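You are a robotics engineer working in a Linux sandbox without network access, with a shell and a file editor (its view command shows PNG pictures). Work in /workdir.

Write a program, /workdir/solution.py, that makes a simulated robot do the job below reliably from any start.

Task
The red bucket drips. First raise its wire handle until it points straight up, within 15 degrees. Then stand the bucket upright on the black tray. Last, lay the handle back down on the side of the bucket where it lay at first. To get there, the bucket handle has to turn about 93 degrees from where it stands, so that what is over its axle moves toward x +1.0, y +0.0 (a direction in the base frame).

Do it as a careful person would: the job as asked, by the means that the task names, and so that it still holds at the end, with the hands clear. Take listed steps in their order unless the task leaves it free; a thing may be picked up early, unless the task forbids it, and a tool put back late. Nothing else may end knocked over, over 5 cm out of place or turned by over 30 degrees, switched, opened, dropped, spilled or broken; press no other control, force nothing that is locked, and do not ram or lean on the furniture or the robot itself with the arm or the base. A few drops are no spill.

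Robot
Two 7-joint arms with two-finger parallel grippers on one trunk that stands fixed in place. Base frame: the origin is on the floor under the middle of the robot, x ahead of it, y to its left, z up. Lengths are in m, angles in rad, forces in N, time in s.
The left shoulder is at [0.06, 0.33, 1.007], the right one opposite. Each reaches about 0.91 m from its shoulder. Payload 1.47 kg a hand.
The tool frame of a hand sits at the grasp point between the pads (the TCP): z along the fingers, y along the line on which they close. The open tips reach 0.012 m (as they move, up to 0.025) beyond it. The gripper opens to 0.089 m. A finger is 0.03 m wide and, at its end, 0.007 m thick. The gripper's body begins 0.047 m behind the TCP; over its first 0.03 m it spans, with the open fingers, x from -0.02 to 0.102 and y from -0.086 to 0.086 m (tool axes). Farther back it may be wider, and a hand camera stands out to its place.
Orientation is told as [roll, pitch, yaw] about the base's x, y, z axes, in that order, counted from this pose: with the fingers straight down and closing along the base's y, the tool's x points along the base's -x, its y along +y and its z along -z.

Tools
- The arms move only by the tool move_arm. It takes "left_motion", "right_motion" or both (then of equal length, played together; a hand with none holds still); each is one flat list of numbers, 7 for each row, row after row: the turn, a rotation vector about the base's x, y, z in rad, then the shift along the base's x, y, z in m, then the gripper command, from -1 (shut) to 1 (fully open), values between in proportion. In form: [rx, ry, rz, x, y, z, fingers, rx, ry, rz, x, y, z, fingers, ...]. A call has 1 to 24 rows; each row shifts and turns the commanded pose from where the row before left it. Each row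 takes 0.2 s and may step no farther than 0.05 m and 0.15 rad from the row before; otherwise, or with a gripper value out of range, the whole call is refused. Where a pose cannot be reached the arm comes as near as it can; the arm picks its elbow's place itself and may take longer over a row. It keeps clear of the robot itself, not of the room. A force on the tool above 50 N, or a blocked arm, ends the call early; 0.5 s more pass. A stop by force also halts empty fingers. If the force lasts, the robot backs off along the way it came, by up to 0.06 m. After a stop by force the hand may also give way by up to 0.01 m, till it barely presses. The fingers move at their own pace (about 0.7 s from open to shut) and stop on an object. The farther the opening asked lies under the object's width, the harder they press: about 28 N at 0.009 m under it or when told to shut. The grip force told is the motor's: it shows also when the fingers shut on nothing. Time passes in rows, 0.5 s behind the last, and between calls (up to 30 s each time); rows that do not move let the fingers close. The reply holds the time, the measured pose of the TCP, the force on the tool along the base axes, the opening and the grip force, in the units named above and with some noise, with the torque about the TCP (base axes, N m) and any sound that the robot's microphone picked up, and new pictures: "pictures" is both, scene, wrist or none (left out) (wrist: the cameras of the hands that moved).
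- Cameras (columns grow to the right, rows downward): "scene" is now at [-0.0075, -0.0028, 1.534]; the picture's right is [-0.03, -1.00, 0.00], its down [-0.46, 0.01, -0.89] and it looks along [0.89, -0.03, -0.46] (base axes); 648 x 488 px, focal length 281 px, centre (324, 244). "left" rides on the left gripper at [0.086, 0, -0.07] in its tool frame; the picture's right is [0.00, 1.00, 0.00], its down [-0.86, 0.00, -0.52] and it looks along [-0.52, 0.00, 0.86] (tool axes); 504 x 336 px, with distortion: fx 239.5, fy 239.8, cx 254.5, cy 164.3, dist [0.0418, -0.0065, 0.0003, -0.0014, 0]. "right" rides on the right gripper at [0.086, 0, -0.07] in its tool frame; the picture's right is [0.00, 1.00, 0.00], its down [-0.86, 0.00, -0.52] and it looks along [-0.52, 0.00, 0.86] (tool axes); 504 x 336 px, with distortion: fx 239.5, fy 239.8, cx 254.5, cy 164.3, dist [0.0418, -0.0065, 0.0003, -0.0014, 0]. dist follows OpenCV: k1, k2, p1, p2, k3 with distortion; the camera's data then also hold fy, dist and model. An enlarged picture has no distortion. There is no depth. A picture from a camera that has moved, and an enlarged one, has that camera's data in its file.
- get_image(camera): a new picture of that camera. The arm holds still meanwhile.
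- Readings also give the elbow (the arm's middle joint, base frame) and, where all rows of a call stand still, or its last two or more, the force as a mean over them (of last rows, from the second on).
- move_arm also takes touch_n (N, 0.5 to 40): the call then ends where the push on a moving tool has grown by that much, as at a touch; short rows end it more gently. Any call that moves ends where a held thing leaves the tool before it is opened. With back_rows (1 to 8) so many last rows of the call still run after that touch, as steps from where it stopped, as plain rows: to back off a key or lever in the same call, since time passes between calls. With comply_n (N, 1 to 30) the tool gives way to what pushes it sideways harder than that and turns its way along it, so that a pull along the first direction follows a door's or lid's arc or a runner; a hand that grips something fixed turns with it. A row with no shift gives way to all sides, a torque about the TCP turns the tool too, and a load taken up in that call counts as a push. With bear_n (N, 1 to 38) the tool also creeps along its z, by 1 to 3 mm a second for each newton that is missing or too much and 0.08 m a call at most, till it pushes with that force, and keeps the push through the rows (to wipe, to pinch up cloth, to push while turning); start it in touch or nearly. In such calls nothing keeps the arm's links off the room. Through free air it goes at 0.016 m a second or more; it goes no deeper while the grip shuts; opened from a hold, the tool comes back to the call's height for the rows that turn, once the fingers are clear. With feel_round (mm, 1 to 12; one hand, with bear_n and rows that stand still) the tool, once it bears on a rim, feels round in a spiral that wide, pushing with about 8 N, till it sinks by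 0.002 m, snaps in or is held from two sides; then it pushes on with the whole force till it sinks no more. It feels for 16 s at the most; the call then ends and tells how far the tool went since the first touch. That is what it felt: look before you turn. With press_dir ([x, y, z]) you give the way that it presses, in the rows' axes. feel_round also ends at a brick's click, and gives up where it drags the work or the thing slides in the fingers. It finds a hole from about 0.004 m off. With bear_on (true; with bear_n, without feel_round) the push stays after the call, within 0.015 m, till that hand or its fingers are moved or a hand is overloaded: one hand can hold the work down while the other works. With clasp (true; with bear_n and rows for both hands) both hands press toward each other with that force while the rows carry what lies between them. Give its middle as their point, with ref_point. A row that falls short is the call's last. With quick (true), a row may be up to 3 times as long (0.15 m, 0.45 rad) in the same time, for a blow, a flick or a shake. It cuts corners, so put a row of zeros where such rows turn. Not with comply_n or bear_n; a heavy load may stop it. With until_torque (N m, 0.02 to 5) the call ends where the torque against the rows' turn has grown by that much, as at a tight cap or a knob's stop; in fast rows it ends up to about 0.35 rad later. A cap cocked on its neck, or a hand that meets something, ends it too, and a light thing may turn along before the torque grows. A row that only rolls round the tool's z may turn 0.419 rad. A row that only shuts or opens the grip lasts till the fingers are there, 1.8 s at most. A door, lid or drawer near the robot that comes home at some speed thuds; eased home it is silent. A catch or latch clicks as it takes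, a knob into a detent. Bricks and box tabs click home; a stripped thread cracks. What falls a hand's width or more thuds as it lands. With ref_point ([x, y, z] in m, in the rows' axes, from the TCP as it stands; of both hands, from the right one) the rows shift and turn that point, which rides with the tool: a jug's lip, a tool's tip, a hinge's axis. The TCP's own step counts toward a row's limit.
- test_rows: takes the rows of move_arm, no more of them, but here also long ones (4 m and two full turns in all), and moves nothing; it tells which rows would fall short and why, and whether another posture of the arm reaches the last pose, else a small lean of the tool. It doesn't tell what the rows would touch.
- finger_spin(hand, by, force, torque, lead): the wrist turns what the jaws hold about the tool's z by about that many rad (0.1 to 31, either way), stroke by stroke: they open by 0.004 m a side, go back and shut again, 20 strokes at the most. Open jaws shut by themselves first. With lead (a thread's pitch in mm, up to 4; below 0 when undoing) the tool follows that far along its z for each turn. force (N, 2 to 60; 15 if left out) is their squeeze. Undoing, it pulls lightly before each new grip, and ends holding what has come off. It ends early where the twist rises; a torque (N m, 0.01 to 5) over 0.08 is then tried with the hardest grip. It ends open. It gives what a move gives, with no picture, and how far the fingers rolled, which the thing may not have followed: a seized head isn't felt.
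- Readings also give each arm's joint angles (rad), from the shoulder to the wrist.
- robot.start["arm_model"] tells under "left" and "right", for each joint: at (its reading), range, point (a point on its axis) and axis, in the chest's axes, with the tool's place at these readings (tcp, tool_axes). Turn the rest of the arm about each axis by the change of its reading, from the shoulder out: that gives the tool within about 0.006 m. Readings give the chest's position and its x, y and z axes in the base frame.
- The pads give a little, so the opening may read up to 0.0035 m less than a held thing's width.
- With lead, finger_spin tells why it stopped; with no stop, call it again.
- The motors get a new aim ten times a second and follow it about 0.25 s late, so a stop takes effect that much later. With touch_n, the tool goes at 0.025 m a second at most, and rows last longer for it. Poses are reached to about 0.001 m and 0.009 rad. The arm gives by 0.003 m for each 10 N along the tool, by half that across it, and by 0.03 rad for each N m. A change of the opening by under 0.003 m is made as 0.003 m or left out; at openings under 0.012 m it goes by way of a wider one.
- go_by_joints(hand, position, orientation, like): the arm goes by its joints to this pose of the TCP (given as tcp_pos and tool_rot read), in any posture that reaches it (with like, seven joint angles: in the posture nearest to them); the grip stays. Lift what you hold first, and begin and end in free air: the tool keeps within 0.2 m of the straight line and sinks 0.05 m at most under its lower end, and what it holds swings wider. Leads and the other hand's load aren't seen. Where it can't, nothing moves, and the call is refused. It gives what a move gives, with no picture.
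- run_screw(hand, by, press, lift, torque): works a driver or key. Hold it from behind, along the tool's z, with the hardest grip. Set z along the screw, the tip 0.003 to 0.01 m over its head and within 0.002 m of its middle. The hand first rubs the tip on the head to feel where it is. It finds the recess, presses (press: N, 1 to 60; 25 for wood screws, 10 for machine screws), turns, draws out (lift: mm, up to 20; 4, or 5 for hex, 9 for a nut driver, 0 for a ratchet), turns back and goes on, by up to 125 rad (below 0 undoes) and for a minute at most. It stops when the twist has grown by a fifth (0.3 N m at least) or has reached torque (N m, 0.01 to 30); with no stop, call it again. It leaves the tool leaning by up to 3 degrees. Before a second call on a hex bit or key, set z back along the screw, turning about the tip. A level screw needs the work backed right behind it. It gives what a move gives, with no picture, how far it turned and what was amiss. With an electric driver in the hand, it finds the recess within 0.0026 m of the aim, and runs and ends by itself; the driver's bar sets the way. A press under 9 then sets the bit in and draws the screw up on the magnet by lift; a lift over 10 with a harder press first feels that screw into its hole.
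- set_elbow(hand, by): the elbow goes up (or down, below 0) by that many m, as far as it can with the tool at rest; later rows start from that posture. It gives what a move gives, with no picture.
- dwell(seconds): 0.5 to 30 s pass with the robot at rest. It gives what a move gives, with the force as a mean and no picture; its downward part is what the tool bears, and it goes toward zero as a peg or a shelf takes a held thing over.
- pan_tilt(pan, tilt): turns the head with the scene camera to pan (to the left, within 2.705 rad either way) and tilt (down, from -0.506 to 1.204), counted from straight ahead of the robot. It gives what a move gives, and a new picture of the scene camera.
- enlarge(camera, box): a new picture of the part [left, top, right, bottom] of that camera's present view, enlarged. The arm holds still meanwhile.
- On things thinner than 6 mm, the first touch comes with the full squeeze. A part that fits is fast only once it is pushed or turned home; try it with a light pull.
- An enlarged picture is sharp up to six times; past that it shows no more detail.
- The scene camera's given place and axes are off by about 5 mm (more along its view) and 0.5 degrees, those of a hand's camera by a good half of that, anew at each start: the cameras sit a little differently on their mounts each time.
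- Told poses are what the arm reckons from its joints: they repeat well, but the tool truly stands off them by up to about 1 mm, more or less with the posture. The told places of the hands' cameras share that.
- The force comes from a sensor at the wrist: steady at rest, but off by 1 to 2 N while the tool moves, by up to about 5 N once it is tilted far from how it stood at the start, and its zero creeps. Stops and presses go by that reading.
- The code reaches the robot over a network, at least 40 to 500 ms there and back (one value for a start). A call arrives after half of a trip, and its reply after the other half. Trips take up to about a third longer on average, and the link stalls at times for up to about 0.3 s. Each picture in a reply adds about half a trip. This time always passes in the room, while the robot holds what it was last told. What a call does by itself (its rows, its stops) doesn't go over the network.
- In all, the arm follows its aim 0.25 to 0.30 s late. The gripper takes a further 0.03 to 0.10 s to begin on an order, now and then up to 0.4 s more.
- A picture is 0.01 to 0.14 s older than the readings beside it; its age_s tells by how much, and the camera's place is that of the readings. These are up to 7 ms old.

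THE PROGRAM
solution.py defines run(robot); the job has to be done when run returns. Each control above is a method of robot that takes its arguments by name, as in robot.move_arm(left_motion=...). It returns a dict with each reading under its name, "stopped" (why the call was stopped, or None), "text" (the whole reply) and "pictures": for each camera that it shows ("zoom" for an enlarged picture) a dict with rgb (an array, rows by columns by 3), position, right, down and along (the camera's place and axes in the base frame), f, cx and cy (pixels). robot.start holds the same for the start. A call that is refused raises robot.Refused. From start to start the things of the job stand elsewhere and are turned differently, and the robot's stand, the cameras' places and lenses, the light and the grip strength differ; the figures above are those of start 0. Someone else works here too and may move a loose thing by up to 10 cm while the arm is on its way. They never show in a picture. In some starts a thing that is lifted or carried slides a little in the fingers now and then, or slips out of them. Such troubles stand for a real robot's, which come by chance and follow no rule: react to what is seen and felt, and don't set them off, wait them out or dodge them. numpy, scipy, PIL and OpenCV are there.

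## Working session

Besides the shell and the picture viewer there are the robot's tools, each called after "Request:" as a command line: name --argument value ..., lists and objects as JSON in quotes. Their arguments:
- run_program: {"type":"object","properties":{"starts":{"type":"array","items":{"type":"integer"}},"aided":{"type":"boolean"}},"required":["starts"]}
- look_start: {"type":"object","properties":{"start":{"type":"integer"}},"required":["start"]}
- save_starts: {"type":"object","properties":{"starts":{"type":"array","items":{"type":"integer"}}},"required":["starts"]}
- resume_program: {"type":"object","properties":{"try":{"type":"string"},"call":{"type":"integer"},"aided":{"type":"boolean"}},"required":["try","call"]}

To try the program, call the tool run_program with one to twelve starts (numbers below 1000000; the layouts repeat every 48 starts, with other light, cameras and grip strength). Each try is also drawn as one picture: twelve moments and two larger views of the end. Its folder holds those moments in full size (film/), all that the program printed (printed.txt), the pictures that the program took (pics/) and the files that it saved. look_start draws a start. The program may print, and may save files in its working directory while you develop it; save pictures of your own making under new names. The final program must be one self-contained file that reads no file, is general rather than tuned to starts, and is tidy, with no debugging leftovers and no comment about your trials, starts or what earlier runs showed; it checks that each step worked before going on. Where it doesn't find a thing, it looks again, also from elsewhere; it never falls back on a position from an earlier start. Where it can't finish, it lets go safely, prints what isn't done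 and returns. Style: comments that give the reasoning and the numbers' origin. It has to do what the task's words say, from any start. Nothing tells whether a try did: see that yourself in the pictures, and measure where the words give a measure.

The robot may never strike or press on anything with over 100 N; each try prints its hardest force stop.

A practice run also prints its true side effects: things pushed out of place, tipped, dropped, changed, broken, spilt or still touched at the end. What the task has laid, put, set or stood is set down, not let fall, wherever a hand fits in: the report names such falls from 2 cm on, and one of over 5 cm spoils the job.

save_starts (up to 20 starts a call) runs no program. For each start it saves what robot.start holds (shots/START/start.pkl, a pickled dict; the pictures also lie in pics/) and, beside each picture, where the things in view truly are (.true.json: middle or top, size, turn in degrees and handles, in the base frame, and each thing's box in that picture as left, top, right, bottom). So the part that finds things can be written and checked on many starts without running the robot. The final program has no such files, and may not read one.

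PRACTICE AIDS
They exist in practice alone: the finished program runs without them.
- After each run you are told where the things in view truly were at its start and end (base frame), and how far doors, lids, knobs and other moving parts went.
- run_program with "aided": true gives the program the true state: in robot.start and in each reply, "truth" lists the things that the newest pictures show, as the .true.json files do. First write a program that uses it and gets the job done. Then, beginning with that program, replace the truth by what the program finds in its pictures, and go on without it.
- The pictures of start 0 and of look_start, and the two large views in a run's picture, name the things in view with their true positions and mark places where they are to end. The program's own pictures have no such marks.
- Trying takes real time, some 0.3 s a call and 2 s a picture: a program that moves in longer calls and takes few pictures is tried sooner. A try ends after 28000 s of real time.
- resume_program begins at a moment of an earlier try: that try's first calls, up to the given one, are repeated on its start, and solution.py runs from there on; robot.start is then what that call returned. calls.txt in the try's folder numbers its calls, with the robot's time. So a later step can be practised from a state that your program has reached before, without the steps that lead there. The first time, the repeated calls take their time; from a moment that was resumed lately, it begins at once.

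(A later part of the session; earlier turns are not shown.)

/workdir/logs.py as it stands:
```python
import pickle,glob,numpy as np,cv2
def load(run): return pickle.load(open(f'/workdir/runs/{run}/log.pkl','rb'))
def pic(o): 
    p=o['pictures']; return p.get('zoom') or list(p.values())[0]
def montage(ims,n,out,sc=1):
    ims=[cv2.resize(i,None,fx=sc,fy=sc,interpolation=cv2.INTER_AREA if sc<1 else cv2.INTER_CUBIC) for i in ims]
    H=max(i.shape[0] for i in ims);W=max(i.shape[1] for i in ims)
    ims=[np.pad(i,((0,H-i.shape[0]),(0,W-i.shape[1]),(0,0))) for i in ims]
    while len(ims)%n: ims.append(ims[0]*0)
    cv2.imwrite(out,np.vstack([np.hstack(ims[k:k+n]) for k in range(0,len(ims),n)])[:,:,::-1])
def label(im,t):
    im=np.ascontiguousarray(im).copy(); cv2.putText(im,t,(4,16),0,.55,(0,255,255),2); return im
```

```bash
cd /workdir && cut -c1-240 runs/016_start20/trace.txt | grep -v "find_body" | sed -n 1,130p
```

```text
   fit#0  fingers [ 0.7  2.1 -0.7] m [0.81, 0.68]
   fit#0  fingers [-2.4 -3.2  1.5] m [0.9, 0.82]
#1 3.2 unfold move l tcp [ 299.5  329.3 1375.4] F [ 0.  -0.9 -0.9] op 88.7 q [1.05, -0.18, -0.69, 0.78, -0.2, 2.5, -1.36] el [0.08, 0.36, 1.3] 
#2 7.6 unfold go_b l tcp [ 300.3  330.4 1375.4] F [-0.1 -0.1 -0.4] op 88.7 q [-1.45, 0.34, 2.31, 0.74, -0.48, 2.58, -1.11] el [0.11, 0.39, 1.3] 
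#3 11.2 park move l tcp [ 360.5  418.7 1379.4] F [-0.5  0.  -0.6] op 88.7 q [-1.72, 1.81, 2.8, 2.31, -1.22, 1.08, -1.27] el [0.03, 0.63, 0.99] 
#4 14.4 unfold move r tcp [ 299.9 -329.8 1374.3] F [ 0.2 -0.1 -0.4] op 88.7 q [0.61, -0.15, -0.43, 0.8, -0.1, 2.48, -1.46] el [0.08, -0.35, 1.3] 
#5 18.4 unfold go_b r tcp [ 299.6 -330.2 1375.6] F [ 0.   0.5 -0.6] op 88.7 q [-1.41, 0.34, 2.3, 0.72, -0.5, 2.6, -1.09] el [0.11, -0.39, 1.3] 
#6 22.0 park move r tcp [ 360.  -419.1 1379.2] F [ 0.4  0.1 -0.6] op 88.7 q [-1.73, 1.82, 2.81, 2.31, -1.22, 1.08, -1.26] el [0.03, -0.62, 0.98] 
   fit#9 survey/find_bucket bucket_shape [ 626.4 -146.6 1196.7    0.3    0.2    0.1   93.1] m [0.97, 0.92, 0.96] err [-3.6  3.4  3.7  0.3  0.2  0.1  0.1] griperr [-3.6  2.7  3.6] true swing 93.0
   fit#11 survey/find_tray tray_shape [628.9 315.2 948.6  -6.2] m [0.97]
   fit#13 survey/find_dome dome_shape [ 836.8  295.4 1189.4] m [0.74]
#14 29.6 raise_handle move r tcp [ 391.4 -147.2 1188.6] F [ 0.1 -0.1 -0.8] op 29.6 q [-1.83, 1.02, 2.92, 2.8, -1.84, 1.23, 0.23] el [0.01, -0.55, 1.2] 
   fit#15 raise_handle/look bucket_shape [ 630.9 -152.7 1193.    -0.3   -0.1   -0.1   93. ] m [0.99, 0.97, 0.74] err [ 0.9 -2.7 -0.  -0.3 -0.1 -0.1 -0.1] griperr [ 0.9 -1.8 -0.2] true swing 93.0
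#16 31.2 raise_handle move r tcp [ 436.6 -151.3 1184.5] F [ 1.2 -0.2  0. ] op 29.6 q [-1.78, 0.95, 2.73, 2.74, -2.01, 1.22, 0.26] el [0.04, -0.54, 1.22] 
   fit#17 raise_handle/look bucket_shape [ 630.2 -150.9 1192.1    0.2   -0.     0.1   92.9] m [0.97, 0.68, 0.76] err [ 0.2 -0.9 -0.9  0.2 -0.   0.1 -0.1] griperr [ 0.2 -1.5 -0.3] true swing 93.0
#18 36.8 raise_handle move r tcp [ 494.9 -151.3 1256.6] F [ 0.2 -0.1 -0.9] op 29.9 q [-1.61, 0.79, 2.58, 2.2, -1.44, 1.17, -0.29] el [0.08, -0.51, 1.24] 
   fit#19 raise_handle/look bucket_shape [ 632.4 -152.1 1191.4   -0.3    0.1    0.2   67.1] m [0.89, 0.84, 0.79] err [ 0.4 -2.1 -1.6 -0.3  0.1  0.2  0.1] griperr [ 0.5 -1.5 -1.3] true swing 67.0
#20 40.8 raise_handle move r tcp [ 626.6 -152.3 1342.1] F [ 0.4 -0.2 -0.9] op 29.9 q [-1.31, 0.46, 2.1, 1.63, -1.28, 0.97, -0.58] el [0.13, -0.42, 1.28] 
#21 42.0 withdraw move r tcp [ 626.4 -152.4 1342.2] F [ 0.3  0.  -0.4] op 49.6 q [-1.31, 0.46, 2.1, 1.64, -1.28, 0.97, -0.57] el [0.13, -0.42, 1.28] 
#22 44.0 withdraw move r tcp [ 562.1 -152.8 1371.7] F [ 0.7  0.2 -0.6] op 49.9 q [-1.45, 0.55, 2.4, 1.7, -1.29, 1.14, -0.57] el [0.11, -0.45, 1.28] 
#23 46.6 withdraw/park move r tcp [ 359.9 -419.3 1378.3] F [ 0.8  0.8 -0.2] op 49.6 q [-1.81, 1.79, 2.76, 2.31, -1.16, 1.01, -1.3] el [0.01, -0.62, 0.99] 
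   fit#26 survey/find_bucket bucket_shape [ 628.9 -146.1 1196.7    2.3    0.1    0.3    4.2] m [0.97, 0.87, 0.92] err [-3.1  3.9  3.7  2.3  0.1  0.3  1. ] griperr [-4.8  3.1  3.6] true swing 3.2
   fit#28 survey/find_tray tray_shape [628.9 315.2 948.6  -6.2] m [0.97]
#29 54.5 carry move l tcp [ 552.  -104.5 1336.2] F [ 0.1  0.5 -0.8] op 49.9 q [-0.68, 0.63, 1.83, 1.73, -2.26, 0.62, -0.0] el [0.22, 0.39, 1.25] 
   fit#30 carry/look bucket_shape [ 632.7 -150.  1194.2    2.4   -0.1   -0.     4.7] m [0.59, 0.92, 0.0] err [ 0.7 -0.   1.2  2.4 -0.1 -0.   1.5] griperr [-3.1 -0.3  0.9] true swing 3.2
#31 57.1 carry move l tcp [ 616.4 -148.8 1337.8] F [-0.2  0.1 -0.5] op 49.9 q [-0.27, 0.74, 1.53, 1.39, -2.28, 0.58, -0.13] el [0.27, 0.33, 1.22] 
#32 58.5 carry move l tcp [ 616.3 -148.7 1337.6] F [-0.4  0.2  0. ] op 20.3 q [-0.27, 0.74, 1.53, 1.39, -2.28, 0.58, -0.13] el [0.27, 0.33, 1.22] 
#33 60.3 carry move l tcp [ 616.5 -149.2 1360. ] F [-0.1 -0.2 -4.7] op 20.3 q [-0.23, 0.73, 1.52, 1.32, -2.21, 0.56, -0.21] el [0.26, 0.32, 1.22] 
   fit#34 carry/look bucket_shape [ 634.8 -151.3 1216.6    1.4    0.3    0.     4.2] m [0.7, 0.97, 0.0] err [ 2.8 -1.3  1.6  1.4  0.3  0.   1.2] griperr [-0.3 -2.2  1.4] true swing 3.0
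#35 66.3 carry move l tcp [ 560.8  241.3 1360.5] F [-0.1  0.  -4.3] op 20.3 q [-1.66, 1.01, 2.13, 2.07, -1.55, 0.09, -0.89] el [0.08, 0.57, 1.19] 
#36 68.3 carry move l tcp [ 561.   348.6 1360.9] F [-0.3 -0.2 -4.7] op 20.3 q [-1.64, 1.36, 2.19, 2.09, -1.23, 0.33, -1.45] el [0.09, 0.61, 1.1] 
   fit#37 carry/look bucket_shape [ 579.6  346.1 1216.7    0.5    0.    -0.1    4.2] m [0.7, 1.0, 0.0] err [ 2.6 -0.9  0.7  0.5  0.  -0.1  1. ] griperr [-0.4 -1.   0.5] true swing 3.2 foot [-56.8  33.2] tilt 0
   fit#42 carry/way_to_tray/find_tray tray_shape [621.3 312.2 955.5  -5.9] m [1.0]
#43 73.8 carry move l tcp [ 595.6  343.  1360.6] F [-1.   0.4 -4.4] op 20.3 q [-1.54, 1.32, 2.13, 2.0, -1.24, 0.31, -1.46] el [0.11, 0.6, 1.11] 
   fit#48 carry/way_to_tray/find_tray tray_shape [621.9 312.6 954.9  -5.7] m [1.0]
#49 78.2 carry move l tcp [ 598.2  343.3 1360.7] F [-1.6  0.  -4. ] op 20.3 q [-1.54, 1.31, 2.13, 1.99, -1.24, 0.31, -1.47] el [0.11, 0.6, 1.11] 
#50 79.5 carry/set_down dwel l tcp [ 598.2  343.3 1360.5] F [-1.3 -0.1 -4.1] op 20.3 q [-1.54, 1.31, 2.13, 1.99, -1.24, 0.31, -1.47] el [0.11, 0.6, 1.11] 
#51 80.7 carry/set_down move l tcp [ 598.6  343.7 1355.1] F [-1.   0.  -4.1] op 20.3 q [-1.54, 1.32, 2.12, 2.0, -1.24, 0.3, -1.46] el [0.11, 0.61, 1.11] 
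#52 82.1 carry/set_down dwel l tcp [ 598.5  343.9 1355.4] F [-0.9  0.2 -4.1] op 20.3 q [-1.54, 1.32, 2.12, 2.0, -1.25, 0.3, -1.46] el [0.11, 0.61, 1.11] 
#53 83.0 carry/set_down move l tcp [ 598.6  344.2 1353.3] F [-0.8  0.7 -3.8] op 20.0 q [-1.54, 1.32, 2.12, 2.0, -1.25, 0.29, -1.46] el [0.11, 0.61, 1.11] 
#54 84.4 carry/set_down dwel l tcp [ 598.6  344.  1353.4] F [-0.8  0.6 -4.2] op 20.3 q [-1.54, 1.32, 2.12, 2.0, -1.25, 0.29, -1.46] el [0.11, 0.61, 1.11] 
#55 85.4 carry/set_down move l tcp [ 598.4  344.3 1353.2] F [-0.4  0.4 -2.8] op 20.0 q [-1.55, 1.32, 2.12, 2.0, -1.25, 0.29, -1.46] el [0.11, 0.61, 1.11] 
#56 86.7 carry/set_down dwel l tcp [ 598.5  344.2 1353. ] F [-0.5  0.7 -2. ] op 20.3 q [-1.55, 1.32, 2.12, 2.0, -1.25, 0.29, -1.46] el [0.11, 0.61, 1.11] 
#57 87.7 carry/set_down move l tcp [ 598.4  343.2 1351.9] F [-0.6  0.5 -1.7] op 20.3 q [-1.55, 1.32, 2.11, 2.01, -1.25, 0.29, -1.46] el [0.11, 0.61, 1.11] 
#58 89.1 carry/set_down dwel l tcp [ 598.4  343.2 1351.9] F [-0.5  0.2 -1.8] op 20.0 q [-1.55, 1.32, 2.11, 2.01, -1.25, 0.29, -1.46] el [0.11, 0.61, 1.1] 
#59 90.2 carry/set_down move l tcp [ 597.9  343.2 1351.8] F [-0.2  0.2  1.1] op 20.0 q [-1.55, 1.32, 2.11, 2.01, -1.26, 0.28, -1.46] el [0.11, 0.61, 1.11] 
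#60 91.6 carry/set_down dwel l tcp [ 598.   343.2 1351.8] F [-0.5  0.4  2.2] op 20.3 q [-1.55, 1.32, 2.11, 2.01, -1.26, 0.28, -1.46] el [0.11, 0.61, 1.11] 
   fit#61 carry/look bucket_shape [ 612.5  341.8 1208.2   -0.6    0.2    0.     3.3] m [0.64, 0.94, 0.0] err [ 3.5 -0.2  1.2 -0.6  0.2  0.   1.5] griperr [-0.2 -0.6  1. ] true swing 1.8 foot [-24.4  31.6] tilt 0
#62 93.2 carry move l tcp [ 602.7  343.2 1351.8] F [-0.6 -0.2  2.6] op 20.0 q [-1.54, 1.31, 2.12, 1.99, -1.23, 0.32, -1.47] el [0.11, 0.6, 1.11] 
#63 95.6 withdraw move l tcp [ 603.1  343.  1352.1] F [-0.3 -0.2 -0.3] op 49.9 q [-1.54, 1.31, 2.12, 1.99, -1.23, 0.32, -1.47] el [0.12, 0.6, 1.11] 
#64 97.6 withdraw move l tcp [ 543.8  380.7 1347.2] F [-0.2  0.5 -0.3] op 49.9 q [-1.7, 1.46, 2.23, 2.13, -1.14, 0.43, -1.54] el [0.06, 0.62, 1.07] 
#65 99.5 withdraw/park move l tcp [ 360.1  418.6 1378.8] F [ 0.2  0.6 -0.5] op 49.9 q [-2.08, 1.67, 2.64, 2.35, -0.91, 0.77, -1.44] el [-0.06, 0.6, 1.02] 
   fit#68 survey/find_bucket bucket_shape [ 598.1  344.4 1213.9   -0.9    0.2   -0.7   -1.9] m [0.97, 0.77, 0.96] err [-10.9   2.4   6.9  -0.9   0.2  -0.7  -1.7] griperr [-8.5  1.8  6.9] true swing -0.2 foot [-24.4  31.6] tilt 0
   fit#70 survey/find_tray tray_shape [628.3 314.6 948.2  -5.6] m [0.94]
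#71 106.0 lay_handle move l tcp [ 537.5  344.  1387.4] F [-0.1  0.1 -0.6] op 49.9 q [-2.07, 0.76, 2.54, 1.86, -0.96, 0.88, -1.02] el [0.0, 0.49, 1.25] 
   fit#72 lay_handle/look bucket_shape [ 606.8  340.1 1210.5   -0.4    0.1   -1.    -0.1] m [0.81, 0.98, 0.0] err [-2.2 -1.9  3.5 -0.4  0.1 -1.   0.1] griperr [-4.9 -2.2  3.5] true swing -0.2 foot [-24.4  31.6] tilt 0
#73 109.2 lay_handle move l tcp [ 600.6  338.  1354.3] F [-0.2  0.  -0.3] op 49.9 q [-1.97, 0.63, 2.35, 1.84, -1.0, 0.72, -0.97] el [0.04, 0.48, 1.27] 
#74 110.4 lay_handle move l tcp [ 600.6  338.  1354.3] F [-0.2  0.  -0.3] op 29.9 q [-1.97, 0.63, 2.35, 1.84, -1.0, 0.72, -0.97] el [0.04, 0.48, 1.27] 
#75 112.6 lay_handle move l tcp [ 559.1  338.1 1353.9] F [-0.2 -0.2 -0.5] op 29.9 q [-2.08, 0.74, 2.48, 1.94, -1.02, 0.78, -0.95] el [0.01, 0.49, 1.25] 
#76 115.4 lay_handle move l tcp [ 469.7  338.3 1272.9] F [-0.2 -0.4 -0.9] op 29.9 q [-2.29, 1.06, 2.66, 2.38, -1.11, 0.78, -0.83] el [-0.08, 0.52, 1.19] 
   fit#77 lay_handle/look bucket_shape [ 609.   340.9 1206.7   -0.4    0.2   -0.4   65.8] m [0.99, 0.84, 0.6] err [-0.  -1.1 -0.3 -0.4  0.2 -0.4 -1. ] griperr [ 0.6 -0.5  1.2] true swing 66.8 foot [-24.4  31.6] tilt 0
#78 119.2 lay_handle move l tcp [ 441.4  340.1 1219.8] F [-0.3  0.  -0.6] op 29.9 q [-2.46, 1.29, 2.51, 2.74, -2.09, 0.44, -0.1] el [-0.13, 0.52, 1.13] 
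#79 121.2 lay_handle move l tcp [ 441.6  339.5 1197.4] F [-0.2  0.1 -0.3] op 49.9 q [-2.44, 1.32, 2.46, 2.79, -2.18, 0.47, -0.06] el [-0.13, 0.53, 1.12] 
#80 122.2 withdraw move l tcp [ 441.7  339.7 1197.6] F [-0.2  0.1 -0.5] op 49.9 q [-2.44, 1.32, 2.46, 2.79, -2.18, 0.47, -0.06] el [-0.13, 0.53, 1.12] 
#81 124.2 withdraw move l tcp [ 371.4  339.8 1196.5] F [-0.1 -0.1 -0.5] op 49.9 q [-2.79, 1.57, 2.58, 2.98, -1.71, 0.29, -0.45] el [-0.2, 0.46, 1.05] 
#82 126.1 withdraw/park move l tcp [ 359.7  417.9 1379.3] F [-0.1  0.  -0.6] op 49.9 q [-2.13, 1.64, 2.62, 2.35, -0.84, 0.73, -1.48] el [-0.07, 0.59, 1.03] 
   fit#85 survey/find_bucket bucket_shape [ 599.9  344.7 1214.6    0.8    0.1    0.3   92.9] m [0.99, 0.89, 0.96] err [-9.1  2.7  7.6  0.8  0.1  0.3 -0.1] griperr [-9.2  0.7  8.5] true swing 93.0 foot [-24.4  31.6] tilt 0
   fit#87 survey/find_tray tray_shape [628.2 314.6 948.2  -5.6] m [0.92]
```

```bash
cd /workdir && cat > m1.py <<'E'
from logs import *
L=load('016_start36')
ims=[label(pic(L[k][2])['rgb'],str(k)) for k in (38,39,43,48)]
L=load('016_start20')
ims+=[label(pic(L[k][2])['rgb'],'20:'+str(k)) for k in (40,42,86,13,87)]
montage(ims,3,'v/m1.png',0.9)
E
python3 m1.py
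```

```text
(no output)
```

View /workdir/v/m1.png

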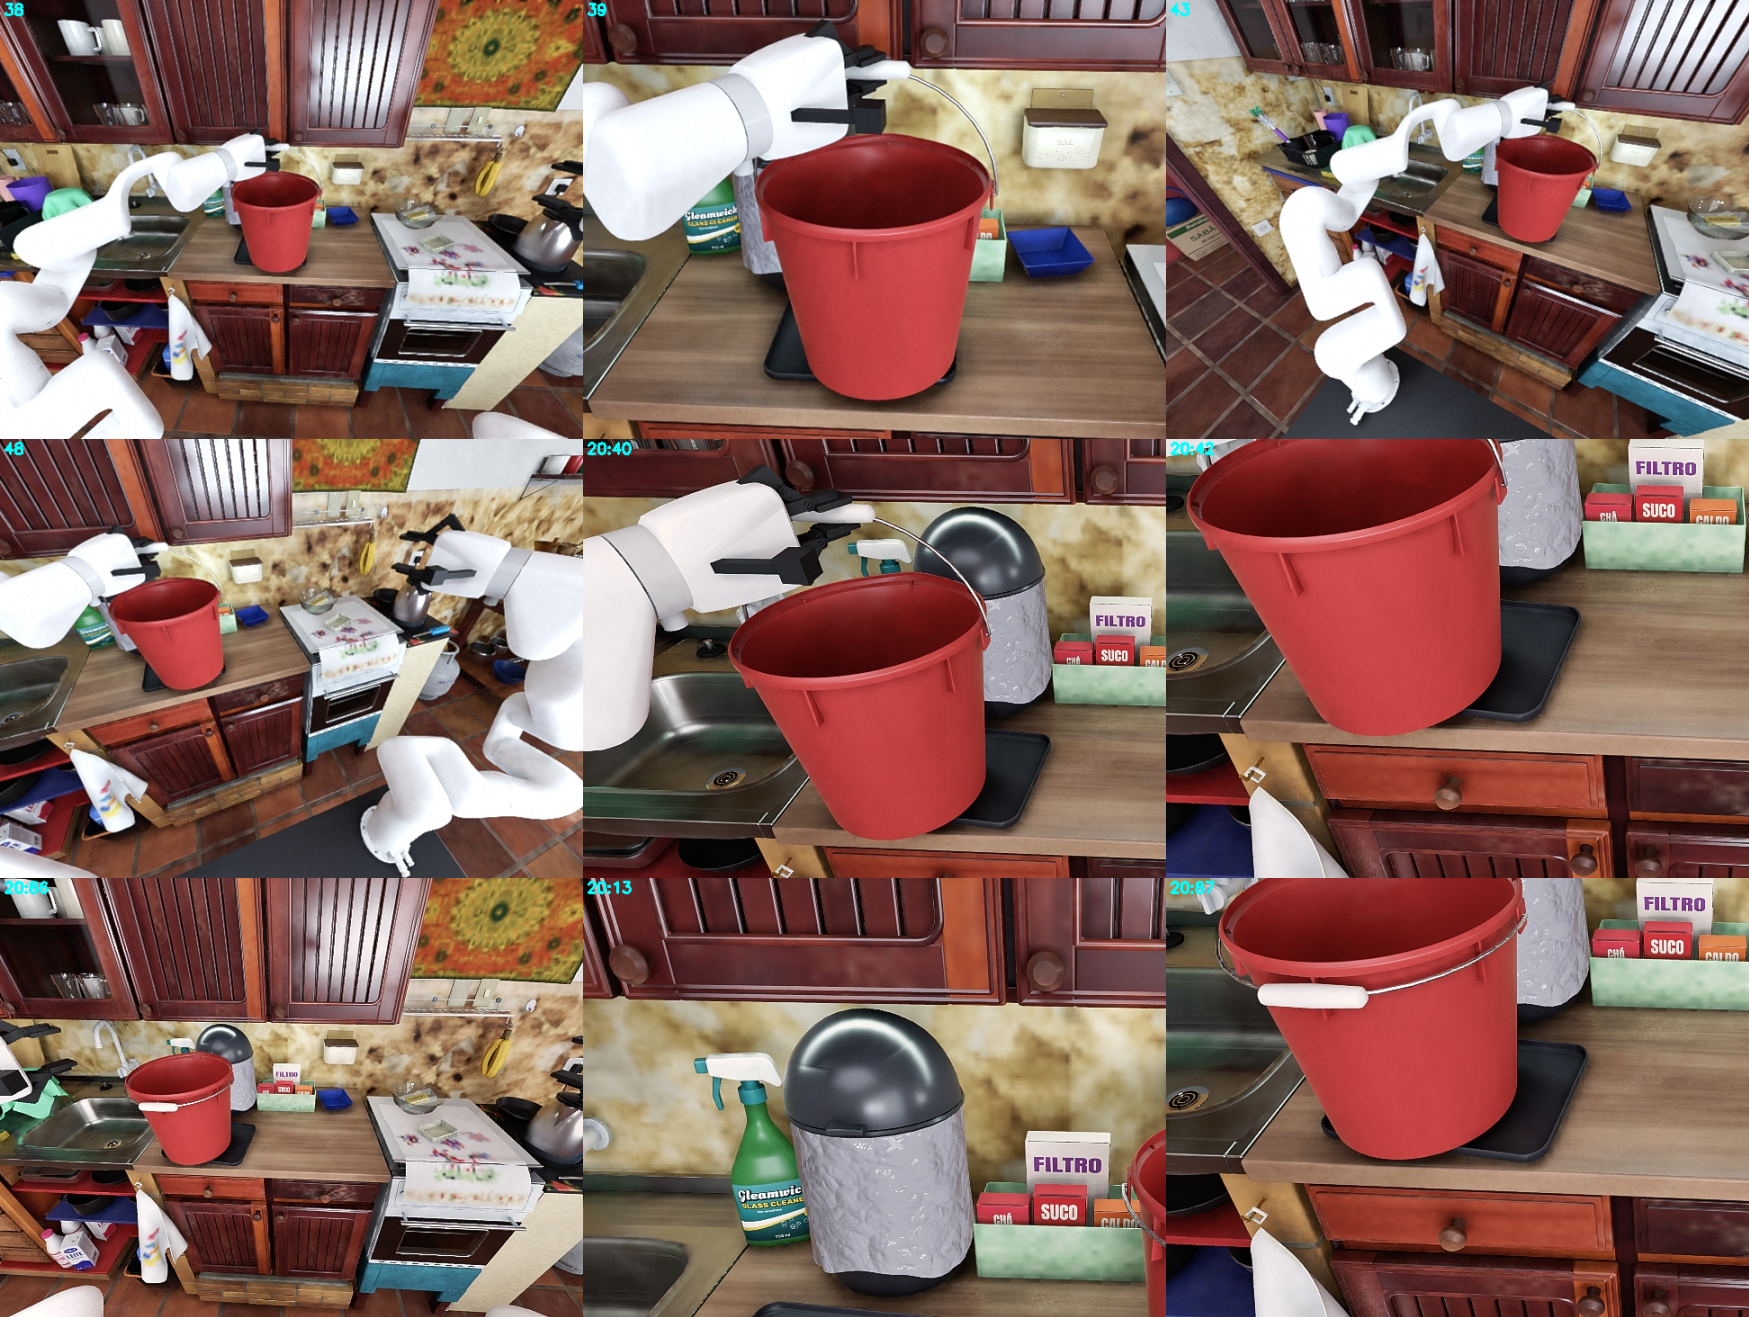

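```bash
cd /workdir && python3 - <<'E'
from logs import *
import glob,json
for r in ('016_start10','016_start20','016_start36'):
    L=load(r); T=L[-1][3]
    print(r,list(T))
    for n,t in T.items():
        if 'bin' in n: print('  ',t)
E
grep -h dome runs/016_start*/trace.txt | head; grep -l "bin" shots/*/pics/*.true.json | wc -l; cat runs/016_start10/printed.txt
```

```text
016_start10 ['bucket handle', 'bucket', 'serving tray', 'igniter button', 'butter dish', 'bicycle tea towel', 'counter bin lid', 'flowered tea towel loop', 'cooker lid', 'fourth wall cupboard door', 'third wall cupboard door', 'right counter drawer', 'fifth wall cupboard door', 'salt box lid', 'stock cube box', 'counter bin', 'juice powder box', 'coffee filter box']
   {'name': 'counter bin lid', 'centre': [0.707, 0.295, 1.238], 'handles': [[0.644, 0.295, 1.192]], 'moves': 'turns', 'axis': [0.0, 1.0, 0.0], 'pivot': [0.76, 0.295, 1.186], 'now': -0.0, 'shut_open': [0.0, 80.0]}
   {'name': 'counter bin', 'centre': [0.76, 0.295, 1.117], 'size': [0.2, 0.2, 0.338], 'yaw': -90.0, 'tilt': 0, 'foot_top_z': [0.948, 1.286]}
016_start20 ['bucket handle', 'bucket', 'serving tray', 'igniter button', 'flowered tea towel loop', 'bicycle tea towel', 'butter dish', 'fourth wall cupboard door', 'right counter drawer', 'fifth wall cupboard door', 'salt box lid', 'stock cube box', 'counter bin lid', 'counter bin', 'spray bottle trigger', 'third wall cupboard door', 'left counter drawer']
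   {'name': 'counter bin lid', 'centre': [0.808, 0.295, 1.238], 'handles': [[0.744, 0.295, 1.192]], 'moves': 'turns', 'axis': [0.0, 1.0, 0.0], 'pivot': [0.86, 0.295, 1.186], 'now': -0.0, 'shut_open': [0.0, 80.0]}
   {'name': 'counter bin', 'centre': [0.86, 0.295, 1.117], 'size': [0.2, 0.2, 0.338], 'yaw': -90.0, 'tilt': 0, 'foot_top_z': [0.948, 1.286]}
016_start36 ['bucket handle', 'bucket', 'serving tray', 'igniter button', 'flowered tea towel loop', 'right counter drawer', 'butter dish', 'fifth wall cupboard door', 'salt box lid', 'stock cube box', 'counter bin lid', 'fourth wall cupboard door', 'counter bin', 'tea box', 'juice powder box']
   {'name': 'counter bin lid', 'centre': [0.857, 0.245, 1.238], 'handles': [[0.794, 0.245, 1.192]], 'moves': 'turns', 'axis': [0.0, 1.0, 0.0], 'pivot': [0.91, 0.245, 1.186], 'now': -0.0, 'shut_open': [0.0, 80.0]}
   {'name': 'counter bin', 'centre': [0.91, 0.245, 1.117], 'size': [0.2, 0.2, 0.338], 'yaw': -90.0, 'tilt': 0, 'foot_top_z': [0.948, 1.286]}
   fit#13 survey/find_dome dome_shape [ 746.4  287.3 1190.9] m [0.72]
   fit#13 survey/find_dome dome_shape [ 836.8  295.4 1189.4] m [0.74]
   fit#13 survey/find_dome dome_shape [ 884.9  241.  1187.4] m [0.82]
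9
The handle is at 93 degrees; the bucket leans by 0 and is off the tray.
The handle is at 2 degrees; the bucket leans by 0 and is off the tray.
The handle is at -1 degrees; the bucket leans by 1 and is on the tray.
While letting go, the left hand fell short of its goal.
The handle is at 93 degrees; the bucket leans by 1 and is on the tray.
Done.
```

```bash
cd /workdir && cut -c1-240 runs/016_start10/trace.txt | grep -v "find_body" | grep -v dwel | sed -n 9,130p
```

```text
   fit#9 survey/find_bucket bucket_shape [ 534.4 -153.3 1196.6    0.1    0.1   -0.5   93.1] m [0.99, 0.89, 0.96] err [ 4.4 -3.3  3.6  0.1  0.1 -0.5  0.1] griperr [ 4.5 -3.6  2.2] true swing 93.0
   fit#11 survey/find_tray tray_shape [529.1 158.4 948.8  -6.8] m [0.88]
   fit#13 survey/find_dome dome_shape [ 746.4  287.3 1190.9] m [0.72]
#14 27.9 raise_handle move r tcp [ 299.8 -154.9 1187.1] F [-3.6  0.6 -0.5] op 29.6 q [-1.28, 1.19, 3.04, 2.9, -1.64, 1.84, 0.15] el [0.14, -0.57, 1.16] 
   fit#15 raise_handle/look bucket_shape [ 530.9 -150.1 1194.9    0.1    0.    -0.4   93. ] m [1.0, 0.96, 0.8] err [ 0.9 -0.1  1.9  0.1  0.  -0.4  0. ] griperr [ 1.  -0.3  0.7] true swing 93.0
#16 29.2 raise_handle move r tcp [ 337.1 -151.3 1185.9] F [-4.2  0.7 -0.3] op 29.6 q [-1.32, 1.2, 2.88, 2.89, -1.8, 1.75, 0.13] el [0.14, -0.57, 1.16] 
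   fit#17 raise_handle/look bucket_shape [ 530.8 -149.4 1194.3    0.4    0.1   -0.3   93. ] m [0.97, 0.69, 0.83] err [ 0.8  0.6  1.3  0.4  0.1 -0.3 -0. ] griperr [ 0.9 -0.3  0.7] true swing 93.0
#18 34.5 raise_handle move r tcp [ 396.4 -151.3 1259.2] F [-2.7  0.3 -0.6] op 29.6 q [-1.21, 1.07, 2.75, 2.33, -1.52, 1.74, -0.2] el [0.16, -0.54, 1.19] 
   fit#19 raise_handle/look bucket_shape [ 533.  -150.1 1193.3    0.     0.2   -0.2   66.1] m [0.93, 0.81, 0.84] err [ 2.  -0.1  0.3  0.   0.2 -0.2  0.3] griperr [ 1.5 -0.3 -0.9] true swing 65.8
#20 38.2 raise_handle move r tcp [ 527.5 -151.4 1344.3] F [-2.6  0.2 -1.3] op 30.1 q [-1.08, 0.89, 2.46, 1.87, -1.66, 1.55, -0.44] el [0.18, -0.49, 1.22] 
#21 39.3 withdraw move r tcp [ 527.6 -151.4 1345.5] F [-2.4  0.1  0.1] op 49.9 q [-1.08, 0.89, 2.46, 1.87, -1.66, 1.55, -0.44] el [0.18, -0.49, 1.22] 
#22 41.1 withdraw move r tcp [ 463.8 -151.4 1374.2] F [-1.6 -0.2 -0.4] op 49.9 q [-1.12, 0.86, 2.63, 1.87, -1.57, 1.67, -0.44] el [0.17, -0.49, 1.23] 
#23 43.4 withdraw/park move r tcp [ 360.  -420.5 1379.7] F [-2.9  0.6 -1. ] op 49.9 q [-1.54, 1.86, 2.92, 2.3, -1.34, 1.24, -1.22] el [0.08, -0.62, 0.97] 
   fit#26 survey/find_bucket bucket_shape [ 536.5 -153.  1196.9    0.8    0.1   -0.1    2.2] m [0.97, 0.89, 0.97] err [ 5.5 -3.   3.9  0.8  0.1 -0.1  1.4] griperr [ 1.7 -3.3  3.8] true swing 0.8
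   fit#28 survey/find_tray tray_shape [529.1 158.4 948.9  -6.7] m [0.88]
#29 50.4 carry move l tcp [ 465.7 -108.3 1337. ] F [-1.   1.3  0.2] op 49.9 q [-1.06, 0.48, 2.18, 1.92, -2.16, 0.62, 0.14] el [0.15, 0.4, 1.28] 
   fit#30 carry/look bucket_shape [ 534.6 -149.7 1195.3    1.1    0.2   -0.2    2.5] m [0.68, 0.97, 0.0] err [ 3.6  0.3  2.3  1.1  0.2 -0.2  1.7] griperr [-1.1 -0.4  2.1] true swing 0.8
#31 52.5 carry move l tcp [ 524.  -146.9 1340.4] F [-1.3  1.8  0.5] op 49.9 q [-0.6, 0.26, 1.57, 1.63, -2.13, 0.4, 0.24] el [0.15, 0.33, 1.29] 
#32 54.5 carry move l tcp [ 523.9 -147.4 1341.2] F [-1.2  1.5 -3.6] op 20.3 q [-0.6, 0.26, 1.57, 1.62, -2.12, 0.4, 0.24] el [0.15, 0.33, 1.29] 
#33 56.2 carry move l tcp [ 524.1 -147.1 1363.8] F [-1.4  1.7 -3.6] op 20.3 q [-0.57, 0.26, 1.54, 1.57, -2.05, 0.39, 0.15] el [0.15, 0.33, 1.29] 
   fit#34 carry/look bucket_shape [ 536.2 -150.3 1220.9    0.4    0.1   -0.2    2.5] m [0.71, 0.97, 0.0] err [ 4.2  0.7  1.9  0.4  0.1 -0.2  1.5] griperr [-0.   0.4  1.8] true swing 1.0
#35 60.9 carry move l tcp [ 483.1  162.  1364.4] F [-1.2  1.3 -3.7] op 20.3 q [-1.7, 1.03, 2.37, 2.22, -1.8, 0.27, -0.52] el [0.07, 0.57, 1.19] 
   fit#36 carry/look bucket_shape [ 495.4  160.2 1221.7    0.5    0.3   -0.2    2.7] m [0.9, 0.97, 0.0] err [ 4.4  1.2  2.7  0.5  0.3 -0.2  1.8] griperr [-0.7  0.3  2.5] true swing 0.9 foot [30.5  5.8] tilt 0
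   fit#41 carry/way_to_tray/find_tray tray_shape [ 669.9 -186.   955.7   90. ] m [0.3]
   fit#46 carry/way_to_tray/find_tray tray_shape [ 760.3 -182.8  954.4   90. ] m [0.32]
   fit#51 carry/way_to_tray/find_tray tray_shape [520.  154.6 955.4  -6.5] m [1.0]
#52 71.0 carry move l tcp [ 508.7  162.8 1364.5] F [-1.3  1.3 -3.7] op 20.3 q [-1.63, 1.0, 2.3, 2.14, -1.83, 0.25, -0.52] el [0.09, 0.56, 1.19] 
   fit#57 carry/way_to_tray/find_tray tray_shape [523.7 157.5 955.3  -6.8] m [0.98]
#58 74.6 carry move l tcp [ 511.4  164.7 1363.9] F [-1.3  1.4 -3.7] op 20.3 q [-1.63, 1.0, 2.29, 2.14, -1.83, 0.24, -0.53] el [0.09, 0.56, 1.19] 
#60 76.9 carry/set_down move l tcp [ 511.8  163.9 1358.7] F [-1.3  1.3 -3.4] op 20.3 q [-1.62, 1.01, 2.28, 2.15, -1.86, 0.25, -0.5] el [0.09, 0.56, 1.19] 
#62 79.0 carry/set_down move l tcp [ 512.   163.8 1358.1] F [-1.2  1.4 -3.5] op 20.3 q [-1.62, 1.01, 2.28, 2.15, -1.86, 0.25, -0.5] el [0.09, 0.56, 1.19] 
#64 81.1 carry/set_down move l tcp [ 511.9  163.9 1356.2] F [-1.1  1.3 -3.6] op 20.3 q [-1.62, 1.02, 2.28, 2.15, -1.87, 0.25, -0.5] el [0.09, 0.56, 1.19] 
#66 83.3 carry/set_down move l tcp [ 510.8  163.9 1354.5] F [-1.3  1.2 -3.6] op 20.3 q [-1.64, 1.01, 2.28, 2.16, -1.88, 0.24, -0.48] el [0.08, 0.56, 1.19] 
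#68 85.4 carry/set_down move l tcp [ 511.5  164.  1353. ] F [-1.2  1.3 -3.9] op 20.3 q [-1.63, 1.01, 2.28, 2.16, -1.89, 0.24, -0.47] el [0.09, 0.56, 1.19] 
#70 87.5 carry/set_down move l tcp [ 511.1  164.2 1352.6] F [-1.2  1.3 -1.9] op 20.3 q [-1.63, 1.01, 2.28, 2.16, -1.9, 0.24, -0.47] el [0.09, 0.56, 1.19] 
   fit#72 carry/look bucket_shape [ 523.8  162.3 1209.5    0.2    0.4   -0.1    2.7] m [0.89, 0.93, 0.0] err [ 5.8  1.3  2.5  0.2  0.4 -0.1  2.3] griperr [-0.1  0.2  2.4] true swing 0.4 foot [4.  0.5] tilt 0
#73 89.8 carry move l tcp [ 514.5  164.  1352.7] F [-1.   1.1 -0.2] op 20.3 q [-1.64, 1.0, 2.27, 2.15, -1.84, 0.23, -0.5] el [0.08, 0.56, 1.19] 
#74 91.8 withdraw move l tcp [ 514.3  164.1 1351.2] F [-1.2  1.3  0.6] op 49.9 q [-1.64, 1.0, 2.27, 2.15, -1.85, 0.23, -0.5] el [0.08, 0.56, 1.19] 
#75 93.7 withdraw move l tcp [ 456.3  202.8 1347.4] F [-1.1  1.3  0.6] op 49.9 q [-1.84, 1.16, 2.4, 2.35, -1.61, 0.24, -0.71] el [0.03, 0.58, 1.16] 
#76 96.6 withdraw/park move l tcp [ 360.3  420.6 1381.3] F [-0.9  1.3  0.6] op 49.9 q [-2.0, 1.7, 2.67, 2.32, -0.98, 0.84, -1.4] el [-0.04, 0.61, 1.02] 
   fit#79 survey/find_bucket bucket_shape [ 518.8  156.3 1212.2    0.9    0.2   -0.8   -0.6] m [0.51, 0.83, 0.99] err [ 0.8 -3.7  5.2  0.9  0.2 -0.8  0.1] griperr [-1.4 -4.2  5.3] true swing -0.7 foot [3.8 1.5] tilt 0
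   fit#82 survey/find_bucket bucket_shape [ 520.5  158.8 1210.8   -1.6    0.3   -0.5   -1. ] m [0.8, 0.79, 0.96] err [ 2.5 -1.2  3.8 -1.6  0.3 -0.5 -0.3] griperr [ 2.  -2.1  3.8] true swing -0.7 foot [3.8 1.5] tilt 0
   fit#84 survey/find_tray tray_shape [523.1 654.7 948.   -0.2] m [0.48]
   fit#87 survey/find_bucket bucket_shape [ 516.1  154.3 1211.9    0.8    0.1   -1.    -1.1] m [0.88, 0.84, 0.97] err [-1.9 -5.7  4.9  0.8  0.1 -1.  -0.4] griperr [-3.4 -6.   4.9] true swing -0.7 foot [3.8 1.5] tilt 0
   fit#89 survey/find_tray tray_shape [526.3 155.4 948.2  -6.8] m [0.83]
#90 106.9 lay_handle move l tcp [ 452.8  154.1 1387. ] F [-0.9  1.8  1.2] op 49.9 q [-2.11, 0.6, 2.97, 1.88, -1.0, 1.12, -0.6] el [0.01, 0.44, 1.28] 
   fit#91 lay_handle/look bucket_shape [ 516.8  160.2 1209.4   -0.1    0.4   -1.1   -1.5] m [0.84, 0.85, 0.0] err [-1.2  0.2  2.4 -0.1  0.4 -1.1 -0.8] griperr [-2.2 -0.9  2.4] true swing -0.7 foot [3.8 1.5] tilt 0
#92 109.8 lay_handle move l tcp [ 513.8  159.3 1354.1] F [-0.6  0.7  0.7] op 49.9 q [-2.01, 0.55, 2.77, 1.91, -1.08, 0.96, -0.58] el [0.03, 0.44, 1.28] 
#93 110.9 lay_handle move l tcp [ 513.8  159.3 1354.2] F [-0.6  0.7  0.6] op 30.1 q [-2.01, 0.55, 2.77, 1.91, -1.08, 0.96, -0.58] el [0.03, 0.44, 1.28] 
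#94 113.1 lay_handle move l tcp [ 468.1  159.  1354.8] F [-0.5  0.7  0.6] op 30.1 q [-2.03, 0.65, 2.88, 1.98, -1.08, 1.06, -0.56] el [0.01, 0.46, 1.27] 
#95 115.8 lay_handle move l tcp [ 380.2  160.4 1272.8] F [-0.5  0.9  0.4] op 30.4 q [-2.05, 0.92, 3.06, 2.35, -1.1, 1.15, -0.38] el [-0.03, 0.51, 1.23] 
   fit#96 lay_handle/look bucket_shape [ 518.2  162.  1209.     0.1    0.7   -0.6   66.1] m [0.97, 0.84, 0.85] err [ 1.2  2.   2.   0.1  0.7 -0.6 -0.3] griperr [0.8 1.  1.2] true swing 66.4 foot [4.8 1.6] tilt 0
#97 119.5 lay_handle move l tcp [ 349.8  161.4 1223.4] F [-1.3  1.   0.3] op 30.4 q [-1.82, 1.15, 3.06, 2.79, -1.67, 1.3, 0.06] el [0.0, 0.57, 1.17] 
#98 121.3 lay_handle move l tcp [ 350.2  162.  1199.9] F [-1.2  0.8  0.9] op 50.4 q [-1.71, 1.18, 3.01, 2.85, -1.72, 1.4, 0.1] el [0.03, 0.58, 1.17] 
#99 122.2 withdraw move l tcp [ 350.2  161.9 1200.2] F [-1.2  0.7  0.8] op 50.4 q [-1.71, 1.18, 3.01, 2.85, -1.72, 1.4, 0.1] el [0.03, 0.58, 1.17] 
#100 124.1 withdraw move l tcp [ 280.8  161.8 1199.9] F [-1.2  0.9  0.6] op 50.4 q [-1.1, 1.2, 3.06, 2.87, -1.61, 2.01, 0.09] el [0.18, 0.56, 1.16] 
#101 125.8 withdraw/park move l tcp [ 311.3  260.7 1269.3] F [-1.2  0.9  1. ] op 50.4 q [0.12, 1.8, 3.06, 2.98, -3.05, 2.74, -1.43] el [0.36, 0.29, 0.99] 
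   fit#104 survey/find_bucket bucket_shape [ 519.8  156.4 1212.     0.1    0.1   -0.5   92.9] m [0.99, 0.86, 0.96] err [ 2.8 -3.6  5.   0.1  0.1 -0.5 -0.1] griperr [ 2.9 -3.9  4. ] true swing 93.0 foot [4.8 1.6] tilt 0
   fit#106 survey/find_tray tray_shape [528.8 158.2 948.2  -6.9] m [0.8]
```

```bash
cd /workdir && cat kin.py emu.py plan6.py; cat vt2.py | head -60
```

```text
import pickle, numpy as np
from scipy.spatial.transform import Rotation as Rot
from scipy.optimize import least_squares
S=pickle.load(open('/workdir/shots/0/start.pkl','rb'))
class Arm:
    def __init__(s,m):
        s.at=np.array(m['at']); s.rng=np.array(m['range']); s.p=np.array(m['point'])+[0,0,1.007]; s.a=np.array(m['axis']); s.a/=np.linalg.norm(s.a,axis=1)[:,None]
        s.tcp=np.array(m['tcp'])+[0,0,1.007]; s.R=np.array(m['tool_axes']).T
    def fk(s,q,full=False):
        R=np.eye(3); t=np.zeros(3); P=[];A=[]
        for i in range(7):
            P.append(R@s.p[i]+t); A.append(R@s.a[i])
            k=s.a[i]; th=q[i]-s.at[i]
            K=np.array([[0,-k[2],k[1]],[k[2],0,-k[0]],[-k[1],k[0],0]])
            Ri=np.eye(3)+np.sin(th)*K+(1-np.cos(th))*K@K
            t=t+R@(s.p[i]-Ri@s.p[i]); R=R@Ri
        if full: return R@s.tcp+t,R@s.R,np.array(P),np.array(A)
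        return R@s.tcp+t,R@s.R
    def ik(s,p,R,q0,n=60,margin=0.05):
        q=np.array(q0,float)
        lo=s.rng[:,0]+margin; hi=s.rng[:,1]-margin
        for _ in range(n):
            pp,RR,P,A=s.fk(q,True)
            e=np.r_[p-pp,0.3*Rot.from_matrix(R@RR.T).as_rotvec()]
            if np.linalg.norm(e)<2e-4: break
            J=np.vstack([np.cross(A,pp-P).T,0.3*A.T])
            free=np.ones(7,bool)
            for _ in range(3):
                Jf=J*free
                dq=Jf.T@np.linalg.solve(Jf@Jf.T+1e-4*np.eye(6),e)
                bad=((q<=lo)&(dq<0))|((q>=hi)&(dq>0))
                if not bad.any(): break
                free&=~bad
            m=np.abs(dq).max()
            if m>0.3: dq*=0.3/m
            q=np.clip(q+dq,lo,hi)
        return q,np.linalg.norm(e)
L=Arm(S['arm_model']['left']); Rr=Arm(S['arm_model']['right'])
def tool(yaw,pitch,side):
    # fingers along yaw, pitched down by pitch, closing in the vertical plane; camera on side (+1 left)
    z=np.array([np.cos(yaw)*np.cos(pitch),np.sin(yaw)*np.cos(pitch),-np.sin(pitch)])
    x=side*np.array([-np.sin(yaw),np.cos(yaw),0])
    return np.column_stack([x,np.cross(z,x),z])
if __name__=='__main__':
    rng=np.random.default_rng(0)
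    def reach(A,p,R):
        best=9
        for k in range(6):
            q0=A.at if k==0 else rng.uniform(A.rng[:,0],A.rng[:,1])
            q,e=A.ik(np.array(p),R,q0)
            best=min(best,e)
            if e<1e-3: break
        return best
    for name,A,p in [('R bucket far',Rr,[.68,-.1,1.37]),('L bucket far',L,[.68,-.2,1.37]),('L bucket far',L,[.68,-.1,1.37]),('R tray',Rr,[.66,.165,1.37]),('R tray',Rr,[.66,.26,1.37]),('L tray',L,[.68,.2,1.37]),('R mid',Rr,[.66,0,1.37])]:
        print(name,p)
        for pitch in (-20,0,15,30,45,60,75):
            print('  pitch',pitch,' '.join('%4d:%3d'%(y,1000*reach(A,p,tool(np.radians(y),np.radians(pitch),1))) for y in (-60,-45,-30,-15,0,15,30,45,60)))
import pickle,numpy as np,sys
from kin import *
np.set_printoptions(precision=2,suppress=True,linewidth=200)
D=np.diag([-1.,1,-1])
def track(A,q,p1,R1,n=None):
    p0,R0=A.fk(q); rv=Rot.from_matrix(R1@R0.T).as_rotvec()
    n=n or int(max(np.linalg.norm(p1-p0)/0.01,np.linalg.norm(rv)/0.04))+1
    Q=[];E=[]
    for k in range(1,n+1):
        q,e=A.ik(p0+(p1-p0)*k/n,Rot.from_rotvec(rv*k/n).as_matrix()@R0,q,n=15); Q.append(q);E.append(e)
    return np.array(Q),max(E)
if __name__=='__main__':
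  for run in sys.argv[1:]:
    log=pickle.load(open(f'runs/{run}/log.pkl','rb'))
    for name,A in(('left',L),('right',Rr)):
        q=np.array(log[0][1][f'{name}_joint angles'])
        for tag,o,h,T in log:
            if not h: continue
            q1=np.array(h[f'{name}_joint angles'])
            if np.abs(q1-q).max()<0.03: continue
            p,R=A.fk(q1)
            Q,e=track(A,q,p,R)
            print(name,f'{tag:10s}',q1,Q[-1],'elb',h[f'{name}_elbow'],round(e,3))
            q=q1
from plan2 import *
import sys
def W(o):
    q=np.array([k[1] for k in o]); lim=np.min(np.minimum(q-L.rng[:,0],L.rng[:,1]-q),0)
    return worst(o)+f'({lim.min():.2f}q{lim.argmin()+1}) '
def allseq(q):
    s='raise '
    for b in((.53,.15),(.58,.1),(.68,.1),(.68,.2),(.72,.03)):
        l=[(t,p-[0,0,.014],R) for t,p,R in lay(1,b)[::-1]]; s+=W(seq(L,q,l))
    s+='\n    lay '
    for t in((.52,.16),(.59,.32),(.67,.35),(.70,.09),(.64,.09)):
        l=lay(1,t); s+=W(seq(L,q,[('pre',l[0][1]-.08*l[0][2][:,2],l[0][2])]+l))
    s+='\n    carry '
    for b,t in[((.68,-.15),(.66,.16)),((.63,-.2),(.6,.23)),((.68,-.1),(.668,.354)),((.53,-.15),(.522,.161)),((.68,-.2),(.65,.25)),((.688,-.204),(.709,.115))]:
        R=ax(1,rad(-35),0); g=np.array([b[0]-.005,b[1],1.338]); T=np.array([*t,1.361])
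        s+=W(seq(L,q,[('pre',g-.08*R[:,2],R),('around',g-.005*R[:,2],R),('lift',g-.005*R[:,2]+[0,0,.023],R),('over',T,R)]))
    return s
if __name__=='__main__':
  for pos,yaw in(((.36,.33,1.33),-25),):
    q,e=L.ik(np.array(pos),ax(1,rad(yaw),0),np.array([-1.2,1.5,2.5,2.4,-1.7,1.3,-.8]),n=200)
    print(pos,yaw,q,e)
    for k in family(L,q,.35,8): print(k,L.fk(k,True)[2][3],'\n   ',allseq(k),flush=True)
from logs import *
import vis2,json,time
from vis2 import *
np.set_printoptions(precision=1,suppress=True,linewidth=200)
RUNS=[r[5:] for r in sorted(glob.glob('runs/01[01]_*'))]
U=np.r_[[1000]*3,[57.3]*4]
def true_state(T):
    h,b=T['bucket handle'],T['bucket']; C=np.array(h['pivot']); c=np.array(b['centre'])
    up=C-c; up/=np.linalg.norm(up)
    if b['tilt']==0: up=UP
    return np.r_[C,rad(b['yaw']+90),-up[1],up[0],rad(h['now'])]
def true_tray(T):
    t=T['serving tray']; return np.r_[t['centre'][:2],COUNTER_Z,rad((t['yaw']+180)%180-90)]
def draw(view,dbg,sc=1):
    im=cv2.resize(view.rgb,None,fx=sc,fy=sc,interpolation=cv2.INTER_CUBIC).copy()
    for px,n,(o,c,s,vv) in dbg:
        for p,nn,oo,cc,v in zip(px,n,o,c,vv):
            if not v: continue
            a=(p+.5)*sc-.5;b=(p+nn*oo+.5)*sc-.5
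            cv2.line(im,tuple(np.round(a*16).astype(int)),tuple(np.round(b*16).astype(int)),(0,255,255) if cc>.12 else (255,0,255),1,cv2.LINE_AA,4)
            cv2.circle(im,tuple(np.round(a*16).astype(int)),16,(0,255,0) if cc>.12 else (0,0,255),-1,cv2.LINE_AA,4)
    return im
def shot(n):
    S=pickle.load(open(f'shots/{n}/start.pkl','rb'))
    T={t['name']:t for t in json.load(open(f'shots/{n}/pics/000_scene.true.json'))['things']}
    return S,T
```

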